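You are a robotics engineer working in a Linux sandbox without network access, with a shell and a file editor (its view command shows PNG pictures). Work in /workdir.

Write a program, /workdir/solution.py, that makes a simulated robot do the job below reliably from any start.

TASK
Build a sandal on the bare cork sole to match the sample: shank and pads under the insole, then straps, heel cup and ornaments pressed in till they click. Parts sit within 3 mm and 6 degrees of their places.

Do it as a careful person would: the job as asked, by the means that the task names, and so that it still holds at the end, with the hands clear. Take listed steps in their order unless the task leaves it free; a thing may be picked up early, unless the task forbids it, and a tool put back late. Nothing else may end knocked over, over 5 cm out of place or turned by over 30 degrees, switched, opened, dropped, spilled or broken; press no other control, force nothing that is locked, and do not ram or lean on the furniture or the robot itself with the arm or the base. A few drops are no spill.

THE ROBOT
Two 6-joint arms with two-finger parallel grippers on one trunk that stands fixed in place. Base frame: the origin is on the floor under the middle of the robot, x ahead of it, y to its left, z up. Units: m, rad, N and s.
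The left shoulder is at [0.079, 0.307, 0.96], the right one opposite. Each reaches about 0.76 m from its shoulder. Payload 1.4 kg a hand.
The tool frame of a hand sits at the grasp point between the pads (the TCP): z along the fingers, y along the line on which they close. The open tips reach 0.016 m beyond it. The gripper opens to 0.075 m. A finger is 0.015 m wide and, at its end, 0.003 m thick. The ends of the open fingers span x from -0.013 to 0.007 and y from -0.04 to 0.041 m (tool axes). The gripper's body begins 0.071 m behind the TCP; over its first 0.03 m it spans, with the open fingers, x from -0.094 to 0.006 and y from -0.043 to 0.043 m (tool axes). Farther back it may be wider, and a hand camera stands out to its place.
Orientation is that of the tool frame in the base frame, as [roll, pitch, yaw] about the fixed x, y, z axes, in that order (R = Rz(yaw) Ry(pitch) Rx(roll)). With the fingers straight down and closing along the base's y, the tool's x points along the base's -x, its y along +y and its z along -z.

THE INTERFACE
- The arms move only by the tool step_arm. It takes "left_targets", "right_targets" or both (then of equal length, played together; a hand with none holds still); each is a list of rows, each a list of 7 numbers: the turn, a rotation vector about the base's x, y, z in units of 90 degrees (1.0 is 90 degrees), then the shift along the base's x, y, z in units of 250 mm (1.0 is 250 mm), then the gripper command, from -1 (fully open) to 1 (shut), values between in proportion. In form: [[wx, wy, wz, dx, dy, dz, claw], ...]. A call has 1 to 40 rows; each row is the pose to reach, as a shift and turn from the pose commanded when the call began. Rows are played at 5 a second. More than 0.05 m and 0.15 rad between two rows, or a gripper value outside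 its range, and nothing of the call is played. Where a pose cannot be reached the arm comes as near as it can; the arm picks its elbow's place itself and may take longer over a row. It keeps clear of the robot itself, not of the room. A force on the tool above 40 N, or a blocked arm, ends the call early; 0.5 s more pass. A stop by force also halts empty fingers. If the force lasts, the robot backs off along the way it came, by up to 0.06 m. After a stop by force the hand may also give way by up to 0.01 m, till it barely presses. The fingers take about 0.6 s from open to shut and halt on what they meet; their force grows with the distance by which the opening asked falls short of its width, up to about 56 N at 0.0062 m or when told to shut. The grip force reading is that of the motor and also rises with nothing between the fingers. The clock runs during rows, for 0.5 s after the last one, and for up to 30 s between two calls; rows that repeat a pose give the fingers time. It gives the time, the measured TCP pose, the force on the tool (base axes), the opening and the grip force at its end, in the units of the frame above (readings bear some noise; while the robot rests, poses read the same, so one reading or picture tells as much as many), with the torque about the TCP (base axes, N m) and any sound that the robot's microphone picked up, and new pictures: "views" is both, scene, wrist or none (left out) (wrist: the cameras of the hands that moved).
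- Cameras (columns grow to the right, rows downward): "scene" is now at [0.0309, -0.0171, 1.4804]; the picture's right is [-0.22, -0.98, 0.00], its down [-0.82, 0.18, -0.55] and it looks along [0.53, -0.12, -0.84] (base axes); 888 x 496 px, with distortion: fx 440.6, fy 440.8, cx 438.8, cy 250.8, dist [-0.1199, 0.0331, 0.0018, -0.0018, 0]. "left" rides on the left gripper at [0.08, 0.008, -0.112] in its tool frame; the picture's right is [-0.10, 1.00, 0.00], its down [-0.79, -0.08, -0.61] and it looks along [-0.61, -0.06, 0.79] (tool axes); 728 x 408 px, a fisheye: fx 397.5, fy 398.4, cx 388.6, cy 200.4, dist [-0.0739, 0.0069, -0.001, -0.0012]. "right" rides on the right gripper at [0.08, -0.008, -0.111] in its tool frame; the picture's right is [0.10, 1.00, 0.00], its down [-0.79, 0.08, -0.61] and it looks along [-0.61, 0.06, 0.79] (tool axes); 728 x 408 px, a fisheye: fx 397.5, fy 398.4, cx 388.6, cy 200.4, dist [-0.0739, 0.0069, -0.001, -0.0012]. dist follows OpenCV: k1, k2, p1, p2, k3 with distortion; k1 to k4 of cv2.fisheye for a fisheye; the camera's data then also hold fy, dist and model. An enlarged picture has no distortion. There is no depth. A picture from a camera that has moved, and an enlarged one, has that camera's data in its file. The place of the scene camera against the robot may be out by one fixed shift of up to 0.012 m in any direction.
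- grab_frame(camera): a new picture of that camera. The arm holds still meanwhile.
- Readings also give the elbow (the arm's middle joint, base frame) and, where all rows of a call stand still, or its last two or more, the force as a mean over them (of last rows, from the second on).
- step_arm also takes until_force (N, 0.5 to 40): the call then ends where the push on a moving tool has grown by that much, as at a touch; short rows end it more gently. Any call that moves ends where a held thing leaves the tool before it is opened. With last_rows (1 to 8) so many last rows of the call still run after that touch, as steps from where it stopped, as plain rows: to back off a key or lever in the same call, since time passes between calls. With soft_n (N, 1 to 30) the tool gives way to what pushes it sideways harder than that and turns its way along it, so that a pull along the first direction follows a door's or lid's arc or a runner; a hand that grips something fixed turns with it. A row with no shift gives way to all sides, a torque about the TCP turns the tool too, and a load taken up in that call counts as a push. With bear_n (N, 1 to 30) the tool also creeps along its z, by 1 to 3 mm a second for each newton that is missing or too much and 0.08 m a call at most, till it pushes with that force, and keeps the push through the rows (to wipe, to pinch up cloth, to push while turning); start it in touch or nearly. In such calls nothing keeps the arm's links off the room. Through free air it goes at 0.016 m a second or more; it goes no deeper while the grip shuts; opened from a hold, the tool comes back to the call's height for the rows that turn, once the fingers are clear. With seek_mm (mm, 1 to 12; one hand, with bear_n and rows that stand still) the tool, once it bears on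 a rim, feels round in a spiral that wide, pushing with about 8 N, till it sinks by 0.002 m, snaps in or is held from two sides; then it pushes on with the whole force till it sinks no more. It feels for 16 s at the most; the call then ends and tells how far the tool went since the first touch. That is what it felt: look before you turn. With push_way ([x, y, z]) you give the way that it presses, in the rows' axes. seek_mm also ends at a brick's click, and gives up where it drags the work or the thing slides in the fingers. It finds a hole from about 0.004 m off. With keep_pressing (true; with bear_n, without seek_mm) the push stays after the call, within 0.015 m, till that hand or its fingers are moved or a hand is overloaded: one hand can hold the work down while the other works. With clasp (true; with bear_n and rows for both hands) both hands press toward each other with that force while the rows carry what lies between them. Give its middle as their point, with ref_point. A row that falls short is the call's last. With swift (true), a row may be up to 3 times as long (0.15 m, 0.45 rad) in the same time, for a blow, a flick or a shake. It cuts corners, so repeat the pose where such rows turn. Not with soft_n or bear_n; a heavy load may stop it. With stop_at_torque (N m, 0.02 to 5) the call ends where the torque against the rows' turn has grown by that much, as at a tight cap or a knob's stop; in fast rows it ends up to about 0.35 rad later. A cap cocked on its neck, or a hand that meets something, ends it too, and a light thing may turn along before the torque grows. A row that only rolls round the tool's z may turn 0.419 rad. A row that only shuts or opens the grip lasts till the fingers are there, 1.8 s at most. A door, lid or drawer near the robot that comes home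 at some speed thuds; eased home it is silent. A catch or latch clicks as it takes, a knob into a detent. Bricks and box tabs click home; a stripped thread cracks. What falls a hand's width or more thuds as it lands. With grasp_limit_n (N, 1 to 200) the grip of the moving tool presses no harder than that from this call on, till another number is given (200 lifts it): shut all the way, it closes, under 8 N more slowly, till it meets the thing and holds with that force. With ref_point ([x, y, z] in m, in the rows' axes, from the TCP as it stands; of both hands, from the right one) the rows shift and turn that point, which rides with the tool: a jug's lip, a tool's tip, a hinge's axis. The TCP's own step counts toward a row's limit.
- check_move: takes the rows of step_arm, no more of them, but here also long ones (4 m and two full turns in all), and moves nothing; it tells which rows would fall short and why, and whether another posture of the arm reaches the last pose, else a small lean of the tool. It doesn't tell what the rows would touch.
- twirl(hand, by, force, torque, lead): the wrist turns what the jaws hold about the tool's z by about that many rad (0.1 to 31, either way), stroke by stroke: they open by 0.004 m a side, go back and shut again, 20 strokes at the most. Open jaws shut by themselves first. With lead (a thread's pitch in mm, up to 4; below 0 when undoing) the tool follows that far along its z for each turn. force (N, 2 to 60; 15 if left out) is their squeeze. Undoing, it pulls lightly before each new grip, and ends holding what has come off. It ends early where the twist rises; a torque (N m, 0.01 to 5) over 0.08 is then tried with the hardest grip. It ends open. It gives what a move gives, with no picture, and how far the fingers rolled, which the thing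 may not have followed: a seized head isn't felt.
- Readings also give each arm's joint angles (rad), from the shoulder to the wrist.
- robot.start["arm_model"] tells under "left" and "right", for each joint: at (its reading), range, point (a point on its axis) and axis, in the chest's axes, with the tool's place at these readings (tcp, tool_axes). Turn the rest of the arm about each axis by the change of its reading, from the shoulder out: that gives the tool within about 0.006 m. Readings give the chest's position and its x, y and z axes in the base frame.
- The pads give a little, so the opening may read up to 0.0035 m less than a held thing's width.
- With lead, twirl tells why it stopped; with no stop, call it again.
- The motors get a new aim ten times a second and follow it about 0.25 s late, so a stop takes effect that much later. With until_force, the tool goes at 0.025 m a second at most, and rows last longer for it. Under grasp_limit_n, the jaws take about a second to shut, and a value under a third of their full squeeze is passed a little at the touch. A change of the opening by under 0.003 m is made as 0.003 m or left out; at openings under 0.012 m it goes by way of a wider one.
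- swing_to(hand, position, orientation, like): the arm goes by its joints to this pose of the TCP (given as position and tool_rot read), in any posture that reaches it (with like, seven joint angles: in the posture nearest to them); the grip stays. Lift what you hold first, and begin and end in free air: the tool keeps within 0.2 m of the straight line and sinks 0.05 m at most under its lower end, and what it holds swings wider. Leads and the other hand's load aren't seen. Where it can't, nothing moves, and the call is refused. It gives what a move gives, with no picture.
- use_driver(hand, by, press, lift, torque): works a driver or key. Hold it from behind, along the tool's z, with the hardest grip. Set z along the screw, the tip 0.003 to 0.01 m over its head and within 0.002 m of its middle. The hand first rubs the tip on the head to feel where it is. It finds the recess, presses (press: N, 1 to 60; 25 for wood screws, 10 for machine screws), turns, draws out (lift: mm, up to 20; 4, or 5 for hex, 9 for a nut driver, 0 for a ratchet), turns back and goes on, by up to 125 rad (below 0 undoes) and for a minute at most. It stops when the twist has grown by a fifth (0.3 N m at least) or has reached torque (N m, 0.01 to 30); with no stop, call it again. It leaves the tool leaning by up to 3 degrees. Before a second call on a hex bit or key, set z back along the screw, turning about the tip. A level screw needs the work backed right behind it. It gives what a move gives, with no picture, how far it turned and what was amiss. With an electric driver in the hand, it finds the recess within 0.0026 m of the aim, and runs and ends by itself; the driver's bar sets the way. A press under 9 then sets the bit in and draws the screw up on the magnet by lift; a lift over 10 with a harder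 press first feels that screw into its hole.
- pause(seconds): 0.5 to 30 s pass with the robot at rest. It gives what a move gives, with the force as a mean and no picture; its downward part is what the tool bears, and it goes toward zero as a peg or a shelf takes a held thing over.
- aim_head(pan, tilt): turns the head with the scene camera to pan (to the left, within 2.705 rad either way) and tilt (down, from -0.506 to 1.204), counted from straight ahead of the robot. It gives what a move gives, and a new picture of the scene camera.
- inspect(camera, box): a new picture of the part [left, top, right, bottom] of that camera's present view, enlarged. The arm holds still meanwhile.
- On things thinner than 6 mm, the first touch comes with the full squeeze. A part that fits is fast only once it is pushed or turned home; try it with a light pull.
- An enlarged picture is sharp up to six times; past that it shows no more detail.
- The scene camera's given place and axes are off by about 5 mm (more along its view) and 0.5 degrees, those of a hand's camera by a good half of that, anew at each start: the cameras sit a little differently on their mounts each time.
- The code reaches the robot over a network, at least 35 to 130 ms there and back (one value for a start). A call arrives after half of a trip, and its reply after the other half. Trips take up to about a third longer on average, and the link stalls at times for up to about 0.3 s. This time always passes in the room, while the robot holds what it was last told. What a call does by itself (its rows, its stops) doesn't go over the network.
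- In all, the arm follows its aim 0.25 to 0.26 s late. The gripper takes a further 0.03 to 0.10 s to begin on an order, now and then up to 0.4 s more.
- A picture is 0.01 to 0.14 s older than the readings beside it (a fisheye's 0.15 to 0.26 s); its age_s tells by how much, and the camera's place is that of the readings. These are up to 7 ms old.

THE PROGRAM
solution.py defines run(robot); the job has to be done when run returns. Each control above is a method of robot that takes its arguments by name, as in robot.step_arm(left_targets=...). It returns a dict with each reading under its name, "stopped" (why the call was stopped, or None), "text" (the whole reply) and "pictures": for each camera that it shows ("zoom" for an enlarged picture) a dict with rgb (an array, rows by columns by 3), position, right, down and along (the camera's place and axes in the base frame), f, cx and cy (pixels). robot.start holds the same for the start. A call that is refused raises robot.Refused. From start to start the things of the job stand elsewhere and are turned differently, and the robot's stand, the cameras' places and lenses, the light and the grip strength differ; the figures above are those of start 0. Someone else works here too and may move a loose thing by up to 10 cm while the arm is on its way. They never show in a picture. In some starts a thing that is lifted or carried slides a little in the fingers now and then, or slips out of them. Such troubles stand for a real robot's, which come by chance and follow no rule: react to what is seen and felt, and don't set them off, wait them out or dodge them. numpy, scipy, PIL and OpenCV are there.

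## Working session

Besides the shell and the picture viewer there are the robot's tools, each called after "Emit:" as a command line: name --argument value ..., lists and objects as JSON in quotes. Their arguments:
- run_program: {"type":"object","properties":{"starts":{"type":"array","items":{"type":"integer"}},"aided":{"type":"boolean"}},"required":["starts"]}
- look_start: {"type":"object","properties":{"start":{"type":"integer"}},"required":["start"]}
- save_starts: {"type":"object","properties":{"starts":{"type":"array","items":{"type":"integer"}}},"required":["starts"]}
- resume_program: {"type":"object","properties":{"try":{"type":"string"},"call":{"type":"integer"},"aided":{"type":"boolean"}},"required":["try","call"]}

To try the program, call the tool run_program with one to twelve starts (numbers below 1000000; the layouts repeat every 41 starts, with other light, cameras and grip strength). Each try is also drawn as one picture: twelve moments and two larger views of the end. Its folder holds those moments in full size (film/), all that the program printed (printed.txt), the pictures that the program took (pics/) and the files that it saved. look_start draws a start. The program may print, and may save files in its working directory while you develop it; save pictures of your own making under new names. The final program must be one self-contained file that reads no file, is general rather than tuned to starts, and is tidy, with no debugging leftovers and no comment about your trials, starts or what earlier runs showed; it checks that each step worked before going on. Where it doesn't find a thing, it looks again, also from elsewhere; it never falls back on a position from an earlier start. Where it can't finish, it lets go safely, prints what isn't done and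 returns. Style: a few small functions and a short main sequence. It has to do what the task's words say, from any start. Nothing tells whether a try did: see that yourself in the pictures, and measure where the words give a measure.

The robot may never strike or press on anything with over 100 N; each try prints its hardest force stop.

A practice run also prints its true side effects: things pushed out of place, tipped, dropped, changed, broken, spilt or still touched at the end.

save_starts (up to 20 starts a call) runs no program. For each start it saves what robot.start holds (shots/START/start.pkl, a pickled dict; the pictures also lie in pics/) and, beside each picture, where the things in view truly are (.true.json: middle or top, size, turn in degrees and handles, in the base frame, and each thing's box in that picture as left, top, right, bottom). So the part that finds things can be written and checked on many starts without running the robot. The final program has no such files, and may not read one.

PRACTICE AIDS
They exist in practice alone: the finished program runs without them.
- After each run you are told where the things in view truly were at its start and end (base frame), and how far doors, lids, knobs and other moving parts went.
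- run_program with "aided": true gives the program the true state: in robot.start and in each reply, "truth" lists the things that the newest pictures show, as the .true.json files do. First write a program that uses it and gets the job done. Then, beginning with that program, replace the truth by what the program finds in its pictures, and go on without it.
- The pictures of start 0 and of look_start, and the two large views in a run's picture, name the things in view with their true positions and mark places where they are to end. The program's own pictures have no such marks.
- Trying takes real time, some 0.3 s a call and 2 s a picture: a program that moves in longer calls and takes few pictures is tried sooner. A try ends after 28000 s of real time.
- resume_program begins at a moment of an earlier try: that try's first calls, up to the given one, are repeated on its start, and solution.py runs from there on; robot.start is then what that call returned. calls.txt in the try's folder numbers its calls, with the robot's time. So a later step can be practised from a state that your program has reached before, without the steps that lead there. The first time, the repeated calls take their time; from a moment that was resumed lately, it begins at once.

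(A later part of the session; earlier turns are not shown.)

```bash
cd /workdir; cat src/30_*.py src/40_*.py
```

```text
# ---------------------------------------------------------------- seeing

def tone(rgb):
    """Brightness, redness and yellowness, such that light and colour cast only add to them."""
    r, g, b = np.moveaxis(np.log(np.asarray(rgb, np.float32) + 6), -1, 0)
    return np.stack([0.35 * (r + g + b) / 3, 1.3 * (r - g), 0.9 * (g - b)], -1).astype(np.float32)


def sample(image, pixels):
    x, y = np.moveaxis(pixels.astype(np.float32), -1, 0)
    return cv2.remap(image, x, y, cv2.INTER_LINEAR, borderMode=cv2.BORDER_REPLICATE)


def raw_pixels(lens, points):
    """Where points in a camera's frame show in its distorted picture."""
    r = np.linalg.norm(points[:, :2], axis=1, keepdims=True) + 1e-9
    out = np.arctan2(r, points[:, 2:]) if lens["model"] == "fisheye" else r / points[:, 2:]
    return lens["f"] * out * (1 + lens["dist"][0] * out ** 2 + lens["dist"][1] * out ** 4) * points[:, :2] / r + [lens["cx"], lens["cy"]]


class Picture:
    """A picture without distortion and its camera's pose in some frame."""

    def __init__(self, shot, T=None):
        self.T = pose(np.c_[shot["right"], shot["down"], shot["along"]], shot["position"]) if T is None else T
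        self.f, self.centre = shot["f"], np.array([shot["cx"], shot["cy"]]) - 0.5
        self.rgb = np.asarray(shot["rgb"])
        self.size = np.array(self.rgb.shape[1::-1])
        self.blurs = {}

    def placed(self, T):
        other = copy.copy(self)
        other.T = T
        return other

    def scale(self, point):
        """Pixels to a metre at this point."""
        return self.f / ((point - self.T[:3, 3]) @ self.T[:3, 2])

    def tones(self, blur):
        if blur not in self.blurs:
            self.blurs[blur] = tone(cv2.GaussianBlur(self.rgb.astype(np.float32), (0, 0), blur))
        return self.blurs[blur]

    def pixels(self, points):
        local = (points - self.T[:3, 3]) @ self.T[:3, :3]
        return local[..., :2] / np.maximum(local[..., 2:], 1e-3) * self.f + self.centre

    def read(self, pixels, blur):
        return sample(self.tones(blur), pixels)


class Outline:
    """Points on the visible edges of a solid, with the change of tone to be expected across each."""

    def __init__(self, picture, solid, T, others=(), count=400, margin=3):
        view = inv(picture.T)
        local = view @ T
        front = ((inv(local)[:3, 3] - solid.anchor) * solid.normal).sum(1) > 0
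        a, b = front[solid.sides.T]
        edges = np.flatnonzero((a != b) | (a & solid.sharp))
        ends = picture.pixels(apply(T, solid.ends[edges]))
        along = ends[:, 1] - ends[:, 0]
        run = np.r_[0, np.cumsum(np.minimum(np.linalg.norm(along, axis=1), 1000))]
        at = np.arange(0.5, count) / count * run[-1]
        k = np.searchsorted(run, at) - 1
        edge, part = edges[k], (at - run[k]) / (run[k + 1] - run[k])
        points = solid.ends[edge, 0] + part[:, None] * (solid.ends[edge, 1] - solid.ends[edge, 0])
        depth, pixels = apply(local, points)[:, 2], picture.pixels(apply(T, points))
        normal = unit(along[k])[:, ::-1] * [1, -1]
        rays = (np.r_[pixels - 0.05 * normal, pixels + 0.05 * normal] - picture.centre) / picture.f
        z, face = solid.hit(local, rays)
        own = face >= 0
        material = np.where(own, solid.material[face], TABLE)
        for other, place in others:
            z2, face2 = other.hit(view @ place, rays)
            nearer = z2 < z
            z[nearer], material[nearer], own[nearer] = z2[nearer], other.material[face2[nearer]], False
        z, own, material, face = (v.reshape(2, -1) for v in (z, own, material, face))
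        on = own & (np.abs(z - depth) < 0.6 * MM)
        smooth = on.all(0) & (material[0] == material[1]) & (solid.normal[face].prod(0).sum(1) > 0.8)
        inside = ((pixels > margin) & (pixels < picture.size - margin)).all(1)
        keep = on.any(0) & (z.min(0) > depth - 0.6 * MM) & ~smooth & inside & (depth > 0.02)
        self.edge, self.part, self.points, self.normal = edge[keep], part[keep], points[keep], normal[keep]
        self.pixels, self.material, self.on = pixels[keep], material[:, keep], on[:, keep]
        self.change = TONES[self.material[1]] - TONES[self.material[0]]
        self.plain = np.linalg.norm(self.change, axis=1) < 0.05
        self.change[self.plain] = [0.1, 0, 0]
        self.spacing = run[-1] / count

    def strength(self, step):
        """How well steps of tone, one set for each point, agree with those expected: 0 to 1."""
        shape = (-1,) + (1,) * (step.ndim - 2)
        size = np.linalg.norm(self.change, axis=1).reshape(shape)
        seen = np.einsum("n...k,nk->n...", step, unit(self.change).astype(np.float32))
        seen = np.where(self.plain.reshape(shape), np.abs(step[..., 0]), seen)
        return np.maximum(seen, 0) / (np.abs(seen) + 0.25 * size + 0.03)

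    def measure(self, picture, reach):
        """Offset of the best edge within reach (pixels) along each point's normal, and its strength."""
        blur = 0.8 if reach < 10 else 1.5
        stride = max(0.5, reach / 16)
        s = np.arange(-reach, reach + 0.01, stride)
        line = self.pixels[:, None] + s[:, None] * self.normal[:, None]
        n, t = self.normal[:, None], self.normal[:, None, ::-1] * [1, -1]
        step = sum(picture.read(line + 1.3 * blur * n + k * t, blur) - picture.read(line - 1.3 * blur * n + k * t, blur)
                   for k in (-1.5, 0, 1.5)) / 3
        power = self.strength(step)
        peak = (power[:, 1:-1] >= power[:, :-2]) & (power[:, 1:-1] > power[:, 2:])
        best = np.argmax(peak * power[:, 1:-1] * (1 - 0.35 * (s[1:-1] / reach) ** 2), axis=1)
        rows = np.arange(len(best))
        a, b, c = (power[rows, best + i] for i in range(3))
        offset = s[best + 1] + stride * np.clip(0.5 * (a - c) / np.minimum(a - 2 * b + c, -1e-6), -1, 1)
        return offset, b * peak[rows, best]


def slopes(picture, outline, T):
    """Pixels by which each outline point moves along its normal for a nudge of the pose T."""
    world = apply(T, outline.points)
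    local = (world - picture.T[:3, 3]) @ picture.T[:3, :3]
    n = outline.normal
    g = np.c_[n, -(n * local[:, :2]).sum(1) / local[:, 2]] * (picture.f / local[:, 2:]) @ picture.T[:3, :3].T
    return np.c_[g, np.cross(world - T[:3, 3], g)]


def slide(picture, outline, reach):
    """The shift in the picture, up to reach pixels, at which the outline fits best, and how well."""
    stride = max(1.5, reach / 20)
    s = np.arange(-reach, reach + 0.01, stride)
    grid = np.stack(np.meshgrid(s, s), -1).reshape(-1, 2)
    blur = round(0.7 * stride * 2) / 2
    at, n = outline.pixels[:, None] + grid, 1.5 * blur * outline.normal[:, None]
    power = outline.strength(picture.read(at + n, blur) - picture.read(at - n, blur))
    weight = np.where(outline.plain, 0.3, 1.0)
    score = weight @ power / weight.sum() * (1 - 0.1 * (grid ** 2).sum(1) / reach ** 2)
    return grid[score.argmax()], score.max()


def swung(picture, solid, T, reach, others=()):
    """The pose T, swung about the camera by up to reach metres to where the solid's outline fits best."""
    outline = Outline(picture, solid, T, others, 250)
    if len(outline.points) < 15:
        return T
    eye, middle = picture.T[:3, 3], apply(T, outline.points).mean(0)
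    step = picture.T[:3, :2] @ slide(picture, outline, reach * picture.scale(middle))[0] / picture.scale(middle)
    R = Rotation.align_vectors([middle + step - eye], [middle - eye])[0].as_matrix()
    return pose(R, eye - R @ eye) @ T


def belief(T, pivot, spread):
    """Information on the pose T, from spreads of its shift and turn along and about the axes of a pivot."""
    back, arm = pivot[:3, :3].T, pivot[:3, 3] - T[:3, 3]
    A = np.block([[back, back @ np.cross(np.eye(3), arm).T], [0 * back, back]]) / np.array(spread)[:, None]
    return A.T @ A


class Fit:
    """The pose of a solid that best explains the edges in some pictures, given a guess and its spread."""

    def __init__(self, views, solid, guess, spread, reaches=(16, 8, 4, 3), start=None, count=500):
        self.T = guess if start is None else start
        prior = np.diag(1 / np.square(spread)) if np.ndim(spread) == 1 else spread
        self.quality, self.info, self.seen = 0.0, prior, 0
        for reach in reaches:
            outlines = [(p, Outline(p, solid, self.T, others, count)) for p, others in views]
            outlines = [(p, o) for p, o in outlines if len(o.points)]
            if sum(len(o.points) for _, o in outlines) < 15:
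                self.quality = 0.0
                return
            J = np.concatenate([slopes(p, o, self.T) for p, o in outlines])
            offset, power = np.concatenate([o.measure(p, reach) for p, o in outlines], axis=1)
            plain = np.concatenate([o.plain for _, o in outlines])
            density = np.concatenate([np.full(len(o.points), min(1, o.spacing / 12)) for _, o in outlines])
            trust = np.clip(power / 0.6, 0, 1) ** 2 * np.where(plain, 0.3, 1) * density
            d, pull = np.zeros(6), gap(guess, self.T)
            for scale in reach * np.geomspace(0.6, 0.2, 6):
                w = trust / (1 + ((offset - J @ d) / scale) ** 2) ** 2 / (0.7 * scale) ** 2
                self.info = J.T @ (w[:, None] * J) + prior
                d = np.linalg.solve(self.info, J.T @ (w * offset) + prior @ pull)
            self.T = nudged(self.T, d)
            good = (np.abs(offset - J @ d) < 1.5) & (power > 0.3)
            self.quality, self.seen = np.average(good, weights=np.where(plain, 0.1, 1)), len(good)


# ---------------------------------------------------------------- finding things on the table

TABLE_Z, TABLE_SIZE = 0.74, np.array([0.42, 1.2])
TILTS = {"shank": (0,), "toe strap": (0, 90), "wide strap": (0, 90), "instep strap": (0, 90), "heel cup": (0, 90),
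         "small stud": (0, 42, 90, 180), "large stud": (0, 30, 90, 180), "buckle": (0, 180)}
SUPPORTS = {"shank": ("block", 0.012), "insole": ("rest", 0.014), "buckle": ("stand", 0.018)}
ROUND = ("heel pad", "small stud", "large stud")
SEARCH_ORDER = (("sole",), ("sample",), ("insole", "buckle", "shank", "heel pad", "forefoot pad"), ("stand",), ("sign",),
                ("heel cup", *ARCHES), ("large stud", "small stud"))
REVERSIBLE = ("shank", "forefoot pad", "buckle", *ARCHES)


def lying(name, tilt, x=0.0, y=0.0, yaw=0.0, level=0.0):
    """Pose of a thing that rests, tilted by so many degrees, with its middle over (x, y)."""
    solid, R = SOLIDS[name], turn(0, np.radians(tilt))
    base = np.r_[(R @ solid.middle)[:2], (solid.points @ R[2]).min()]
    return pose(turn(2, yaw), [x, y, TABLE_Z + level]) @ pose(R, -base)


def middle_of(name, T):
    return apply(T, SOLIDS[name].middle[None])[..., 0, :]


def settled(name, T):
    """The resting pose that is nearest to T."""
    x, y, z = middle_of(name, T)
    tilt = np.degrees(np.arccos(np.clip(T[2, 2], -1, 1)))
    tilt = min(TILTS.get(name, (0,)), key=lambda t: abs(t - tilt))
    yaw = np.arctan2(T[1, 0], T[0, 0]) if tilt % 180 == 0 else np.arctan2(T[0, 2], -T[1, 2])
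    return min((lying(name, tilt, x, y, yaw, level) for level in levels_of(name)), key=lambda P: abs(middle_of(name, P)[2] - z))


def twins_of(name):
    """Turns that leave a part looking the same."""
    count = 24 if name in ROUND else 2 if name in REVERSIBLE else 1
    return pose(turn(2, np.arange(count) * 2 * np.pi / count))


def levels_of(name):
    return (SUPPORTS[name][1], 0.0) if name in SUPPORTS else (0.0,)


def yaws_of(name, tilt, step):
    if name in ROUND and tilt % 180 == 0:
        return np.zeros(1)
    return np.arange(0, np.pi if name in REVERSIBLE and tilt % 180 == 0 else 2 * np.pi, np.radians(step))


def top_view(shots, size=0.0006):
    """One picture, looking straight down, from several that were taken from the same place."""
    first = Picture(shots[0])
    eye, R = first.T[:3, 3], np.array([[0, -1, 0], [-1, 0, 0], [0, 0, -1.0]])
    f, centre = (eye[2] - TABLE_Z) / size, (np.array([0.9, 0.92]) - eye[1::-1]) / size
    rgb = np.zeros((int(0.82 / size), int(1.7 / size), 3), np.uint8)
    back = np.linalg.inv([[f, 0, centre[0] - 0.5], [0, f, centre[1] - 0.5], [0, 0, 1]])
    for p in map(Picture, shots):
        warp = np.array([[p.f, 0, p.centre[0]], [0, p.f, p.centre[1]], [0, 0, 1]]) @ p.T[:3, :3].T @ R @ back
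        cv2.warpPerspective(p.rgb, warp, rgb.shape[1::-1], rgb, cv2.INTER_LINEAR | cv2.WARP_INVERSE_MAP,
                            cv2.BORDER_TRANSPARENT)
    return Picture({"rgb": rgb, "f": f, "cx": centre[0], "cy": centre[1]}, pose(R, eye))


def ground(picture, pixels, height=TABLE_Z):
    """Where the rays of these pixels come down to that height."""
    rays = np.concatenate([(pixels - picture.centre) / picture.f, np.ones(pixels.shape[:-1] + (1,))], -1)
    rays = rays @ picture.T[:3, :3].T
    return picture.T[:3, 3] + rays * (height - picture.T[2, 3]) / np.minimum(rays[..., 2:], -1e-3)


def find_table(view):
    """Near right and far left corner of the table's top."""
    step = 0.004
    grid = np.stack(np.meshgrid(np.arange(0.1, 0.92, step), np.arange(-0.9, 1.0, step), [TABLE_Z], indexing="ij"), -1)[:, :, 0]
    tones = view.read(view.pixels(grid), 1.5)
    central = (np.abs(grid[..., 0] - 0.48) < 0.1) & (np.abs(grid[..., 1]) < 0.4)
    off = np.linalg.norm((tones - np.median(tones[central], axis=0)) * [0.2, 1, 1], axis=-1)
    deep, wide = np.rint(TABLE_SIZE / step).astype(int)
    weights = np.repeat([-4, 0, 1, 4], [8, 3, deep - 8, 8])[:, None] * np.ones(wide)
    sums = cv2.matchTemplate(np.exp(-(off / 0.06) ** 2).astype(np.float32), weights.astype(np.float32), cv2.TM_CCORR)
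    row, column = np.unravel_index(sums.argmax(), sums.shape)
    light = np.median(tones[:, column:column + wide, 0], axis=1)
    near_far = np.clip(row + 11 + deep + np.arange(-4, 12), 0, len(light) - 1)
    shadow = near_far[(light - ndimage.median_filter(light, 7))[near_far].argmin()]
    corner = np.array([grid[shadow, 0, 0] - step - TABLE_SIZE[0], grid[0, column, 1]])
    return np.array([corner, corner + TABLE_SIZE])


class Finder:
    """Finds resting things in one picture by their colours, and checks them by their edges."""

    def __init__(self, picture, table, lean=0.01):
        self.picture, self.others, self.spread = picture, [], [0.01, 0.01, lean / 5, lean, lean, 0.2]
        self.shrink = max(1, round(0.0012 * picture.f / (picture.T[2, 3] - TABLE_Z)))
        tones = picture.tones(0.8)[::self.shrink, ::self.shrink]
        spots = ground(picture, np.indices(tones.shape[1::-1]).T * self.shrink)[..., :2]
        on_table = ((spots > table[0]) & (spots < table[1])).all(-1)
        self.open = ((spots > table[0]) & (spots < table[1] + [0.07, 0.02])).all(-1).astype(np.float32)
        self.tones = tones - np.median(tones[on_table], axis=0)
        self.on_table, self.matches = on_table, {}

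    def match(self, material):
        """How much each pixel is like this material: 1 if alike, 0 if no more so than the table."""
        if material not in self.matches:
            weights = np.array([0.6 if material in (BLACK, CARD) else 0.25, 1, 1], np.float32)
            apart = np.linalg.norm(TONES[material] * weights)
            off = np.linalg.norm((self.tones - TONES[material]) * weights, axis=-1)
            self.matches[material] = np.clip(1.3 * (1 - off / apart), 0, 1)
        return self.matches[material] * self.open

    def pattern(self, solid, T, cells=26):
        """Pixels of a grid over the solid and the material that each shows."""
        pixels = self.picture.pixels(apply(T, solid.points))
        pitch = np.ptp(pixels, axis=0).prod() ** 0.5 / cells
        grid = np.stack(np.meshgrid(*map(np.arange, pixels.min(0) - 3 * pitch, pixels.max(0) + 3 * pitch, [pitch] * 2)), -1)
        rays = (grid.reshape(-1, 2) - self.picture.centre) / self.picture.f
        face = solid.hit(inv(self.picture.T) @ T, rays)[1].reshape(grid.shape[:2])
        ring = ndimage.binary_dilation(face >= 0, iterations=3) & ~ndimage.binary_dilation(face >= 0)
        return grid[face >= 0] / self.shrink, solid.material[face[face >= 0]], grid[ring] / self.shrink

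    def guesses(self, name, solid, spots=5):
        """Likely poses of a thing, by colour alone, each with its score."""
        centre = ground(self.picture, np.argwhere(self.on_table).mean(0)[::-1] * self.shrink)
        shares = np.bincount(self.pattern(solid, lying(name, 0, *centre[:2]))[1])
        radius = solid.radius * self.picture.f / (self.picture.T[2, 3] - TABLE_Z) / self.shrink
        maps = {m: cv2.GaussianBlur(self.match(m), (0, 0), radius / 25) for m in np.unique(solid.material)}
        own = np.max([maps[m] for m in np.flatnonzero(shares > 0.15 * shares.sum())], axis=0)
        heat = cv2.GaussianBlur(own * self.on_table, (0, 0), radius / 2.5)
        peaks = np.argwhere((heat == ndimage.maximum_filter(heat, int(radius) + 1)) & (heat > 0.03))
        steps = np.linspace(-0.6, 0.6, 17) * radius
        shifts = np.stack(np.meshgrid(steps, steps), -1).reshape(-1, 1, 2)
        found = []
        for peak in sorted(peaks, key=lambda p: -heat[tuple(p)])[:spots]:
            for tilt in (0,) if name in CARRIERS else TILTS.get(name, (0,)):
                height = middle_of(name, lying(name, tilt, level=levels_of(name)[0]))[2]
                spot = ground(self.picture, peak[::-1] * self.shrink, height)
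                for yaw in yaws_of(name, tilt, 12):
                    inside, materials, ring = self.pattern(solid, lying(name, tilt, *spot[:2], yaw, levels_of(name)[0]))
                    score = sum(sample(maps[m], inside[materials == m] + shifts).sum(1) for m in np.unique(materials))
                    score = (score - 0.7 * sample(own, ring + shifts).sum(1)) / len(inside)
                    x, y, _ = ground(self.picture, (peak[::-1] + shifts[score.argmax(), 0]) * self.shrink, height)
                    found.append((score.max(), tilt, x, y, yaw))
        return sorted(found, reverse=True)

    def check(self, solid, guess):
        return Fit([(self.picture, self.others)], solid, guess, self.spread, (12, 8, 5, 3), count=250)

    def find(self, name, solid, last):
        """A score from 0 to 1 and the best pose for a thing, which may still be where it was last."""
        if last is not None and (fit := self.check(solid, last)).quality > 0.65:
            return fit.quality, fit.T
        best = (0.0, None)
        for score, tilt, x, y, yaw in self.guesses(name, solid)[:5]:
            fit = self.check(solid, lying(name, tilt, x, y, yaw, levels_of(name)[0]))
            best = max(best, (fit.quality * min(1, score / 0.5), fit.T), key=lambda b: b[0])
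        return best

    def search(self, solids, last):
        """Poses of those things that the picture shows, the large and the plainest first."""
        poses = {}
        for group in SEARCH_ORDER:
            found = {name: self.find(name, solids[name], last.get(name)) for name in group if name in solids}
            while found and max(score for score, _ in found.values()) > 0.35:
                name = max(found, key=lambda n: found[n][0])
                poses[name] = found.pop(name)[1]
                self.explain(solids[name], poses[name])
                for other, (_, T) in found.items():
                    if T is not None and np.linalg.norm(middle_of(other, T) - middle_of(name, poses[name])) < 0.05:
                        found[other] = self.find(other, solids[other], None)
        return poses

    def explain(self, solid, T):
        """Leaves the pixels of a thing that was found out of further searches."""
        self.others.append((solid, T))
        pixels = np.rint(self.picture.pixels(apply(T, solid.skin[0])) / self.shrink).astype(int)
        pixels = pixels[((pixels >= 0) & (pixels < self.open.shape[::-1])).all(1)]
        covered = np.zeros(self.open.shape, np.uint8)
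        covered[pixels[:, 1], pixels[:, 0]] = 1
        self.open[cv2.dilate(covered, np.ones((4, 4), np.uint8)) > 0] = 0
```

```bash
cd /workdir; cat src/50_*.py src/60_*.py
```

```text
# ---------------------------------------------------------------- the arms

UPPER_ARM, FOREARM, FOREARM_BEND, WRIST = 0.264, np.hypot(0.245, 0.06), np.arctan2(0.06, 0.245), 0.074
WRIST_TO_TCP = np.array([0.044, 0, 0.1663])
JOINT_LIMITS = np.array([[-1.7, -1.536, 0.035, -1.536, -1.536, -2.059], [1.7, 2.059, 3.054, 1.536, 1.536, 2.059]])
LAG = np.array([4, 14, 9, 6, 6, 6]) * 1e-3
STIFFNESS = np.array([80, 80, 80, 10, 10, 10.0])
TUCKED = np.array([0, -0.55, 2.0, 1.5, 0, 0])
OPEN = 75


class Trouble(Exception):
    """A step did not go as planned."""


class Arm:
    """Joints: base yaw, shoulder, elbow, wrist pitch, wrist yaw and roll."""

    def __init__(self, side):
        self.side, self.outward = side, 1 if side == "left" else -1
        self.base = np.array([0.06, 0.3 * self.outward, 0.96])

    def chain(self, joints):
        """The tool's pose, and a point on each joint's axis, and those axes."""
        yaw, shoulder, elbow, pitch, swing, roll = np.moveaxis(joints, -1, 0)
        heading, slope = turn(2, yaw), shoulder + elbow - np.pi / 2
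        rises = np.stack([0 * yaw, np.pi / 2 - shoulder, FOREARM_BEND - slope, -slope - pitch], -1)[..., None]
        links = (np.cos(rises) * heading[..., None, :, 0] + np.sin(rises) * UP) * [[0.02], [UPPER_ARM], [FOREARM], [WRIST]]
        points = self.base + np.concatenate([0 * links[..., :1, :], links, 0 * links[..., :1, :]], -2).cumsum(-2)
        pitched = heading @ turn(1, slope + pitch)
        R = pitched @ turn(2, swing) @ turn(0, roll) @ turn(1, np.pi / 2)
        axes = np.stack([heading[..., 2], *[heading[..., 1]] * 3, pitched[..., 2], R[..., 2]], -2)
        return pose(R, points[..., 5, :] + R @ WRIST_TO_TCP), points, axes

    def forward(self, joints):
        return self.chain(joints)[0]

    def jacobian(self, joints, point):
        _, points, axes = self.chain(joints)
        return np.c_[np.cross(axes, point - points), axes].T

    def inverse(self, T):
        """Joints for a pose of the tool, and by how much they keep within their limits."""
        R = T[..., :3, :3]
        x, y, z = np.moveaxis(T[..., :3, 3] - R @ WRIST_TO_TCP - self.base, -1, 0)
        yaw = np.arctan2(y, x)
        M = turn(2, -yaw) @ R @ turn(1, -np.pi / 2)
        down = np.arctan2(-M[..., 2, 0], M[..., 0, 0])
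        r, z = np.hypot(x, y) - 0.02 - WRIST * np.cos(down), z + WRIST * np.sin(down)
        d = np.hypot(r, z)
        shoulder = np.arctan2(r, z) - np.arccos(np.clip((UPPER_ARM ** 2 + d ** 2 - FOREARM ** 2) / (2 * UPPER_ARM * d), -1, 1))
        slope = FOREARM_BEND - np.arctan2(z - UPPER_ARM * np.cos(shoulder), r - UPPER_ARM * np.sin(shoulder))
        joints = np.stack([yaw, shoulder, slope - shoulder + np.pi / 2, down - slope,
                           np.arcsin(np.clip(M[..., 1, 0], -1, 1)), np.arctan2(-M[..., 1, 2], M[..., 1, 1])], -1)
        room = np.minimum(joints - JOINT_LIMITS[0], JOINT_LIMITS[1] - joints).min(-1)
        return joints, np.minimum(room, 8 * (UPPER_ARM + FOREARM - d))


class Rig:
    """The robot's controls, with the latest readings kept."""

    def __init__(self, robot):
        self.robot, self.readings = robot, dict(robot.start)

    def __call__(self, control, **arguments):
        reply = getattr(self.robot, control)(**arguments)
        self.readings.update(reply)
        return reply


class Hand(Arm):
    """Moves one arm. Its joints truly stand at their readings plus offsets, which its camera finds."""

    def __init__(self, rig, side):
        super().__init__(side)
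        self.rig, self.offsets, self.opening = rig, np.zeros(6), OPEN
        self.aim, self.held, self.hold = self.joints, None, None
        self.lens = rig.readings["pictures"][side]
        self.mount = inv(self.read_pose) @ Picture(self.lens).T

    def reading(self, name):
        return self.rig.readings[f"{self.side}_{name}"]

    @property
    def width(self):
        return self.reading("width") / MM

    @property
    def read_pose(self):
        return pose(Rotation.from_euler("xyz", self.reading("tool_rot")).as_matrix(), self.reading("position"))

    @property
    def joints(self):
        return self.inverse(self.read_pose)[0] + self.offsets

    @property
    def tool(self):
        return self.forward(self.joints)

    def synchronise(self):
        """Makes the commanded pose a known one."""
        T = self.read_pose
        self.rig("swing_to", hand=self.side, position=T[:3, 3].tolist(), orientation=list(self.reading("tool_rot")))
        self.aim = self.inverse(T)[0]

    def play(self, path, **options):
        """Commands these joint positions, one a row; tells whether the call ran to its end."""
        for first in range(0, len(path), 20):
            aims = np.clip(np.array(path[first:first + 20]) - self.offsets, *JOINT_LIMITS)
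            start, claw = self.forward(self.aim), 1 - 2 * self.opening / OPEN
            steps = [gap(T, start) for T in self.forward(aims)]
            rows = [np.r_[d[3:] / (np.pi / 2), d[:3] / 0.25, claw].tolist() for d in steps]
            if self.rig("step_arm", **{f"{self.side}_targets": rows}, **options)["stopped"]:
                self.aim = self.joints - self.offsets
                return False
            self.aim = aims[-1]
        return True

    def rows_to(self, corners, pace):
        """Joint positions along straight lines from the present aim through these, at most pace metres apart."""
        path = [self.aim + self.offsets]
        for corner in corners:
            line = np.linspace(path[-1], corner, 21)
            steps = np.array([gap(a, b) for a, b in itertools.pairwise(self.forward(line))])
            size = np.maximum(np.linalg.norm(steps[:, :3], axis=1), np.linalg.norm(steps[:, 3:], axis=1) * 0.32).max()
            path += list(np.linspace(path[-1], corner, int(20 * size / pace) + 2)[1:])
        return path[1:]

    def go(self, *corners, pace=0.04):
        """Moves through these joint positions, aiming past the last by as much as the joints trail."""
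        way = corners[-1] - (corners[-2] if len(corners) > 1 else self.joints)
        path = self.rows_to([*corners[:-1], corners[-1] + LAG * np.clip(way / 0.003, -1, 1)], pace)
        return self.play(path + path[-1:] * min(len(path), 3))

    def reach(self, *tools, pace=0.01):
        """Moves the tool through these poses nearby."""
        if not self.go(*self.inverse(np.array(tools))[0], pace=pace):
            raise Trouble("the arm was stopped")

    def grip(self, opening, **options):
        self.opening = opening
        return self.play([self.aim + self.offsets] * 2, **options)

    def push(self, tool, point, forces, **options):
        """Aims so far past a pose of the tool that a point on it presses down with these forces, one a row."""
        joints = self.inverse(tool)[0]
        give = -self.jacobian(joints, point)[2] / STIFFNESS
        return self.play([joints + force * give for force in forces], **options)

    def look(self, points):
        """An enlarged picture that takes in these points, as far as they lie in the clear part of the view."""
        eye = self.tool @ self.mount
        pixels = np.clip(raw_pixels(self.lens, apply(inv(eye), points)), (120, 15), (660, 300))
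        low, high = pixels.min(0) - 14, pixels.max(0) + 14
        side = np.clip((high - low).max(), 130, 400)
        corner = np.clip((low + high - side) / 2, 0, np.array(self.lens["rgb"].shape[1::-1]) - side)
        shot = self.rig("inspect", camera=self.side, box=np.r_[corner, corner + side].astype(int).tolist())["pictures"]["zoom"]
        return Picture(shot, eye)


# ---------------------------------------------------------------- planning

LEANS = range(-50, 51, 10)


@functools.lru_cache(maxsize=80)
def hand_balls(opening):
    """Balls (x, y, z, radius) that stand for the gripper, in the tool frame."""
    depths = np.r_[16:-24:-4, -24:-63:-9.5]
    front, back, inner, outer = (np.interp(-depths, -np.array(FINGER_RINGS)[:, 0], v) for v in np.array(FINGER_RINGS).T[1:])
    edges = [(front, outer), (back, np.minimum(outer, inner + 3)), ((front + back) / 2, outer / 2 + 1)]
    balls = [np.c_[x, side * (opening / 2 + y), depths, (16 - depths) / 20] for x, y in edges for side in (-1, 1)]
    balls.append([(x, y, -75, 12) for x in (-88, -44, 0) for y in np.linspace(-1, 1, 5) * max(35, opening / 2 + 15)])
    balls.append([(85, 0, -115, 23), (45, 0, -115, 24), (-44, 0, -115, 38), (-44, 0, -155, 38)])
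    return np.concatenate(balls) * MM


class Room:
    """Distances to the things on the table, to the wall, to the furniture beside the table and to the robot's plate."""
    CELL, LAYERS = 0.002, 80

    def __init__(self, table, things):
        self.table, self.corner = table, np.r_[table[0] - 0.04, TABLE_Z]
        heights = np.zeros(((TABLE_SIZE + 0.08) / self.CELL).astype(int))
        for solid, T in things:
            points = (apply(T, solid.skin[0]) - self.corner) / self.CELL
            cells = np.clip(np.rint(points[:, :2]).astype(int), 0, np.array(heights.shape) - 1)
            np.maximum.at(heights, tuple(cells.T), points[:, 2] - 1)
        layers = [np.full(heights.shape, 0.06, np.float32)]
        for k in range(self.LAYERS):
            across = (cv2.distanceTransform((heights <= k).astype(np.uint8), cv2.DIST_L2, 3) - 0.5) * self.CELL
            layers.append(np.minimum(across, layers[-1] + 0.8 * self.CELL))
        self.field = np.stack(layers[1:], -1)

    def distance(self, points):
        x, y, z = np.moveaxis(points, -1, 0)
        cells = np.clip(np.rint((points - self.corner) / self.CELL).astype(int), 0, np.array(self.field.shape) - 1)
        things = self.field[tuple(np.moveaxis(cells, -1, 0))] + np.maximum(z - TABLE_Z - self.LAYERS * self.CELL, 0)
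        inside = np.minimum(y - self.table[0, 1], self.table[1, 1] - y)
        beside = np.minimum(np.max([inside + 0.06, z - 0.975, 0.13 - x], 0), np.max([inside + 0.12, z - 1.25, 0.23 - x], 0))
        plate = np.hypot(np.maximum(x - 0.16, 0), np.maximum(np.abs(z - 0.84) - 0.045, 0)) - 0.002
        return np.min([things, beside, self.table[1, 0] - x, plate], 0)

    def clearance(self, arm, joints, balls):
        """Least distance of an arm from everything, and its least height over the table."""
        T, points, axes = arm.chain(joints)
        links = np.stack([points[:, 2], points[:, 2:4].mean(1), points[:, 3], points[:, 4] + 0.04 * axes[:, 4],
                          points[:, 4] - 0.04 * axes[:, 4]], 1)
        centres = np.concatenate([apply(T, balls[:, :3]), links], 1).astype(np.float32)
        radii = np.r_[balls[:, 3], 0.055, 0.05, 0.05, 0.04, 0.04]
        return (self.distance(centres) - radii).min(1), (centres[..., 2] - radii).min(1) - TABLE_Z


class Grasp:
    """A way to hold a part: the tool's pose in the part's frame, and the width between the fingers (mm)."""

    def __init__(self, name, flip, centre, axis, lean, ahead=-UP, spare=5, floor=None, wall=False, cost=0.0, final=True):
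        self.cost, self.final, self.width = cost, final, np.inf
        for _ in range(4 if wall else 1):
            y = unit(np.array(axis, float))
            z = Rotation.from_rotvec(y * np.radians(lean)).apply(unit(ahead - y * (y @ ahead)))
            R = np.c_[np.cross(y, z) * flip, y * flip, z]
            self.T = pose(R, (np.array(centre) - 13 * z) * MM)
            if floor is not None:
                self.T[2, 3] += floor * MM - apply(self.T, fingers(0).points)[:, 2].min()
            held = self.between(name, 20 if wall else 80)
            if len(held) < 12:
                return
            if wall:
                normal = R @ np.linalg.svd(held - held.mean(0), full_matrices=False)[2][2]
                axis = normal * np.sign(normal @ y)
        low, high = held[:, 1].min(), held[:, 1].max()
        self.T = self.T @ shift(0, (low + high) / 2 * MM, 0)
        if held[:, 2].min() > -50 and (high - low < 6.5 or not wall):
            self.width, self.opening = high - low, round(min(OPEN, high - low + 2 * spare))

    def between(self, name, reach):
        """Points of the part (mm, tool frame) that lie in the fingers' way."""
        x, y, z = points = apply(inv(self.T), SOLIDS[name].skin[0]).T / MM
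        rings = np.array(FINGER_RINGS)
        back, outer = (np.interp(-z, -rings[:, 0], rings[:, k]) for k in (2, 4))
        return points.T[(z < 16) & (x < 6) & (x > back) & (np.abs(y) < reach / 2 + outer)]


def strap_grasps(name):
    """From above by the edges; by the wall while it lies on an edge; and by a leg, aslant, to stand it up."""
    (line, normals), edge = arch_of(name), SLOTS[name][3] / 2 + 3
    yield from (dict(centre=(0, 0, line[:, 1].max() - 5), axis=(0, 1, 0), lean=lean, spare=4) for lean in LEANS)
    legs = [(0, z, slant) for z in (9, 12, 17, 24, 32) for slant in (47, 51, 55) if z < 0.5 * line[:, 1].max()]
    walls = [(i, line[i, 1], slant) for i in np.linspace(1, len(line) // 2, 5).astype(int) for slant in (-30, -15, 0, 15, 30)]
    for (i, z, slant), side in itertools.product(legs + walls, (1, -1)):
        yield dict(centre=(line[i, 0], side * (edge - (edge / 2.2 if slant > 30 else 9)), z), lean=side * slant, wall=True,
                   axis=(normals[i, 0], 0, normals[i, 1]), ahead=np.array([0, -side, 0]), spare=4, final=False)


def cup_grasps():
    """Across both sides, or by the rim."""
    for lean in (*LEANS, -45, -60, -75, -90, -105, -120):
        yield dict(centre=(0, 35, 24), axis=(1, 0, 0), lean=lean, final=lean > -55)
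    wall = curve(mirrored(CUP_WALL), 29)
    for i, lean in itertools.product((2, 5, 8, 11, 14, 17, 20, 23, 26), range(-75, 76, 15)):
        yield dict(centre=wall[i] - 8 * UP, axis=(*normals_of(wall)[i], 0), lean=lean, spare=4, wall=True, cost=2,
                   final=7 < i < 21)


def plain_grasps(name):
    """Square to the part's sides; or askew, where there is no other way to reach it."""
    centre, floor, axes = {
        "shank": ((0, 0, 0), 2.5, (0,)), "heel pad": ((0, 0, 0), 4.5, (0,)), "forefoot pad": ((0, 0, 0), 4.5, (90, 0, 35, -35)),
        "insole": ((-2, -18, 0), 1, (1.7,)), "buckle": ((0, 0, 0), 3.5, (90, 0, 65, -65))}.get(name, ((0, 0, 0), 6, (0,)))
    for (rank, yaw), lean in itertools.product(enumerate(axes), range(0, 51, 5) if name in ROUND else LEANS):
        yield dict(centre=centre, axis=turn(2, np.radians(yaw))[:, 0], lean=lean, floor=floor, cost=1.5 * rank, final=rank < 2)
    if name == "shank":
        for y, slope, lean in itertools.product((-27, 27), (-30, -20, -10, 10, 20, 30), (-25, 0, 25)):
            yield dict(centre=(0, y, 0), axis=turn(1, np.radians(slope))[:, 0], lean=lean, cost=abs(slope) / 10, final=False)
    elif name == "insole":
        for slope, lean in itertools.product((-12, -6, 6, 12), (-20, 0, 20)):
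            yield dict(centre=(-2, -18, -abs(slope) / 2), axis=(1, 0.03, np.radians(slope)), lean=lean, cost=3, final=False)
    elif name in CARRIERS and name in ROUND:
        yield from (dict(centre=(0, 0, 8), axis=(1, 0, 0), lean=lean, cost=0.5, final=False) for lean in range(-180, 180, 15))


@functools.cache
def grasps_of(name):
    ways = strap_grasps(name) if name in ARCHES else cup_grasps() if name == "heel cup" else plain_grasps(name)
    grasps = [Grasp(name, flip, **way) for way in ways for flip in (1, -1)]
    return [grasp for grasp in grasps if grasp.width < OPEN - 4]


def posture_costs(arm, room, tools, opening):
    """Cost of bringing the tool to each of these poses; infinite where that cannot be done."""
    costs, can = np.full(len(tools), np.inf), np.flatnonzero(tools[:, 2, 2] < -0.5)
    joints, play = arm.inverse(tools[can])
    can, joints, play = (v[play > 0.06] for v in (can, joints, play))
    play = np.min([play, arm.inverse(tools[can] @ shift(0, 0, -0.04))[1], arm.inverse(shift(0, 0, 0.02) @ tools[can])[1]], 0)
    can, joints, play = (v[play > 0.04] for v in (can, joints, play))
    if len(can):
        free, height = room.clearance(arm, joints, hand_balls(opening))
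        cost = 4 * (1 + tools[can, 2, 2]) + 0.08 / play + 0.006 / np.maximum(free, 1e-4) + 0.001 / np.maximum(height, 1e-4)
        costs[can] = np.where((free > 0.001) & (height > 0.0005), cost, np.inf)
    return costs


def drop_of(grip, opening):
    """How far the shank has to fall to the table from fingers that reach under it."""
    return max(0, 0.002 - apply(grip, fingers(opening).points)[:, 2].min())


def grasp_costs(arms, room, name, poses, dropped=False):
    """Costs by arm, grasp and pose of the part."""
    lifts = [shift(0, 0, drop_of(g.T, g.opening) if dropped and name == "shank" else 0) for g in grasps_of(name)]
    return np.array([[g.cost + posture_costs(arm, room, lift @ poses @ g.T, g.opening) for g, lift in zip(grasps_of(name), lifts)]
                     for arm in arms])


def free_places(name, room):
    """Resting poses on free spots of the table, for a part to be put down and taken anew."""
    (x0, y0), (x1, y1) = room.table
    spots = np.array([(x, y, TABLE_Z) for x in np.arange(max(x0 + 0.06, 0.26), min(x1 - 0.07, 0.58), 0.01)
                      for y in np.arange(max(y0 + 0.12, -0.5), min(y1 - 0.12, 0.5), 0.01)])
    free = room.distance(spots) - SOLIDS[name].radius
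    merit, chosen = np.where(free > 0.008, np.minimum(free, 0.04), 0), []
    while merit.max() > 0 and len(chosen) < 36:
        chosen.append(spots[merit.argmax()])
        merit[np.linalg.norm(spots - chosen[-1], axis=1) < 0.055] = 0
    tilts = (6, 90) if name in ARCHES else (0, 90) if name == "heel cup" else (0,)
    return np.array([lying(name, tilt, x, y, yaw) for x, y, _ in chosen for tilt in tilts for yaw in yaws_of(name, tilt, 20)])


class Plan:
    """What the rest of a part's way to its seat costs, by arm and grasp, directly or by way of stops on the table."""

    def __init__(self, arms, name, seat_pose, room):
        self.arms, self.name, self.room, self.twins = arms, name, room, twins_of(name)
        self.seats = shift(0, 0, 0.005 if name in ARCHES or name in CARRIERS or name == "heel cup" else 0.012) @ seat_pose @ self.twins
        self.ahead = 2 * grasp_costs(arms, room, name, self.seats).min(2)
        self.ahead[:, [not grasp.final for grasp in grasps_of(name)]] = np.inf

    def stops(self):
        """Poses in which the part can be put down, and the cost from each onward."""
        places, twins = free_places(self.name, self.room), self.twins[::max(1, len(self.twins) // 12)]
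        poses = (places[:, None] @ twins).reshape(-1, 4, 4)
        costs = grasp_costs(self.arms, self.room, self.name, poses, dropped=True)
        for _ in range(3):
            onward = 6 + np.repeat((costs + self.ahead[..., None]).min((0, 1)).reshape(-1, len(twins)).min(1), len(twins))
            self.ahead = np.minimum(self.ahead, (costs + onward).min(2))
        return poses, onward

    def choose(self, T, room):
        """The best arm and grasp for the part at T, and the tool's pose for that."""
        grasps = grasps_of(self.name)
        tools = T @ self.twins @ np.array([grasp.T for grasp in grasps])[:, None]
        away = np.array([np.minimum(np.abs(arm.inverse(tools)[0] - arm.joints).max(-1), 0.6) for arm in self.arms])
        costs = grasp_costs(self.arms, room, self.name, T @ self.twins) + away
        if (costs + self.ahead[..., None]).min() > 11:
            self.stops
        costs += self.ahead[..., None]
        if np.isinf(costs.min()):
            raise Trouble(f"no hand can get at the {self.name}")
        a, g, k = np.unravel_index(costs.argmin(), costs.shape)
        return self.arms[a], grasps[g], tools[g, k]

    def goal(self, arm, grip, opening, final):
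        """Where to take the part, given the tool's pose in its frame, and whether that is the seat."""
        direct = 2 * posture_costs(arm, self.room, self.seats @ grip, opening) + (0 if final else np.inf)
        if direct.min() > 9:
            poses, onward = self.stops
            poses = shift(0, 0, drop_of(grip, opening)) @ poses if self.name == "shank" else poses
            away = np.abs(arm.inverse(poses @ grip)[0] - arm.joints).max(-1)
            costs = posture_costs(arm, self.room, poses @ grip, opening) + onward + 0.3 * away
            if costs.min() < direct.min():
                return poses[costs.argmin()], False
        if np.isinf(direct.min()):
            raise Trouble(f"there is no place for the {self.name}")
        return self.seats[direct.argmin()], True


def route(hand, goal, room, load=None):
    """Corners of a short, clear way to these joint positions. A load (points in the tool frame) stays over the table."""
    def lifts(joints):
        raised = [hand.inverse(shift(0, 0, h) @ hand.forward(joints)) for h in (0.03, 0.06, 0.1, 0.15)]
        return [joints] + [u for u, play in raised if play > 0.04]

    def drawn_in(joints, part):
        return joints + part * (TUCKED - joints) * [0, 1, 1, 1, 1, 0]

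    start, best = hand.joints, (np.inf, None)
    balls = hand_balls(round(max(hand.width, hand.opening)))
    balls = balls if load is None else np.r_[balls, np.c_[load, np.zeros(len(load))]]
    for a, b, part in itertools.product(lifts(start), lifts(goal), (0, 0.25, 0.55, 1)):
        corners = np.array([start, a, drawn_in(a, part), drawn_in(b, part), b, goal])
        run = np.r_[0, np.cumsum(np.abs(np.diff(corners, axis=0)) @ [0.4, 0.4, 0.3, 0.2, 0.2, 0.08])]
        if run[-1] < best[0]:
            at = np.linspace(0, run[-1], int(run[-1] / 0.015) + 2)
            path = np.stack([np.interp(at, run, joint) for joint in corners.T], 1)
            free = np.min(room.clearance(hand, path, balls), 0)
            cost = run[-1] + (np.maximum(0.025 - free, 0) ** 2).sum() * 1500 + 10 * (free < min(0.002, free[0], free[-1]) - 0.001).sum()
            if load is not None:
                cost += 2 * np.maximum(room.table[0] + 0.04 - hand.forward(path)[:, :2, 3], 0).sum()
            best = min(best, (cost, [c for c, step in zip(corners[1:], np.diff(run)) if step > 1e-6] or [goal]), key=lambda b: b[0])
    if best[0] > 20:
        raise Trouble("there is no clear way")
    return best[1]


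def viewpoints(hand, room, point, near, far, height):
    """Joint positions, at least so high over the table, at which the hand's camera sees this point above the fingers."""
    middle, spread = np.array([0, 0.4, 1.5, 0.7, 0, 0]), np.array([1.4, 0.8, 1.0, 0.75, 0.6, 1.8])
    joints = middle + spread * np.random.default_rng(0).uniform(-1, 1, (120000, 6))
    local = apply(inv(hand.forward(joints) @ hand.mount), np.array([point]))[:, 0]
    distance = np.linalg.norm(local, axis=1)
    joints = joints[(unit(local) @ unit(np.array([0, -0.17, 1])) > 0.993) & (distance > near) & (distance < far)]
    free, above = room.clearance(hand, joints, hand_balls(OPEN))
    tools = hand.forward(joints)
    return joints[(free > 0.04) & (above > height) & (tools[:, 2, 2] < -0.6) & ((tools @ hand.mount)[:, 2, 2] < -0.6)]
```

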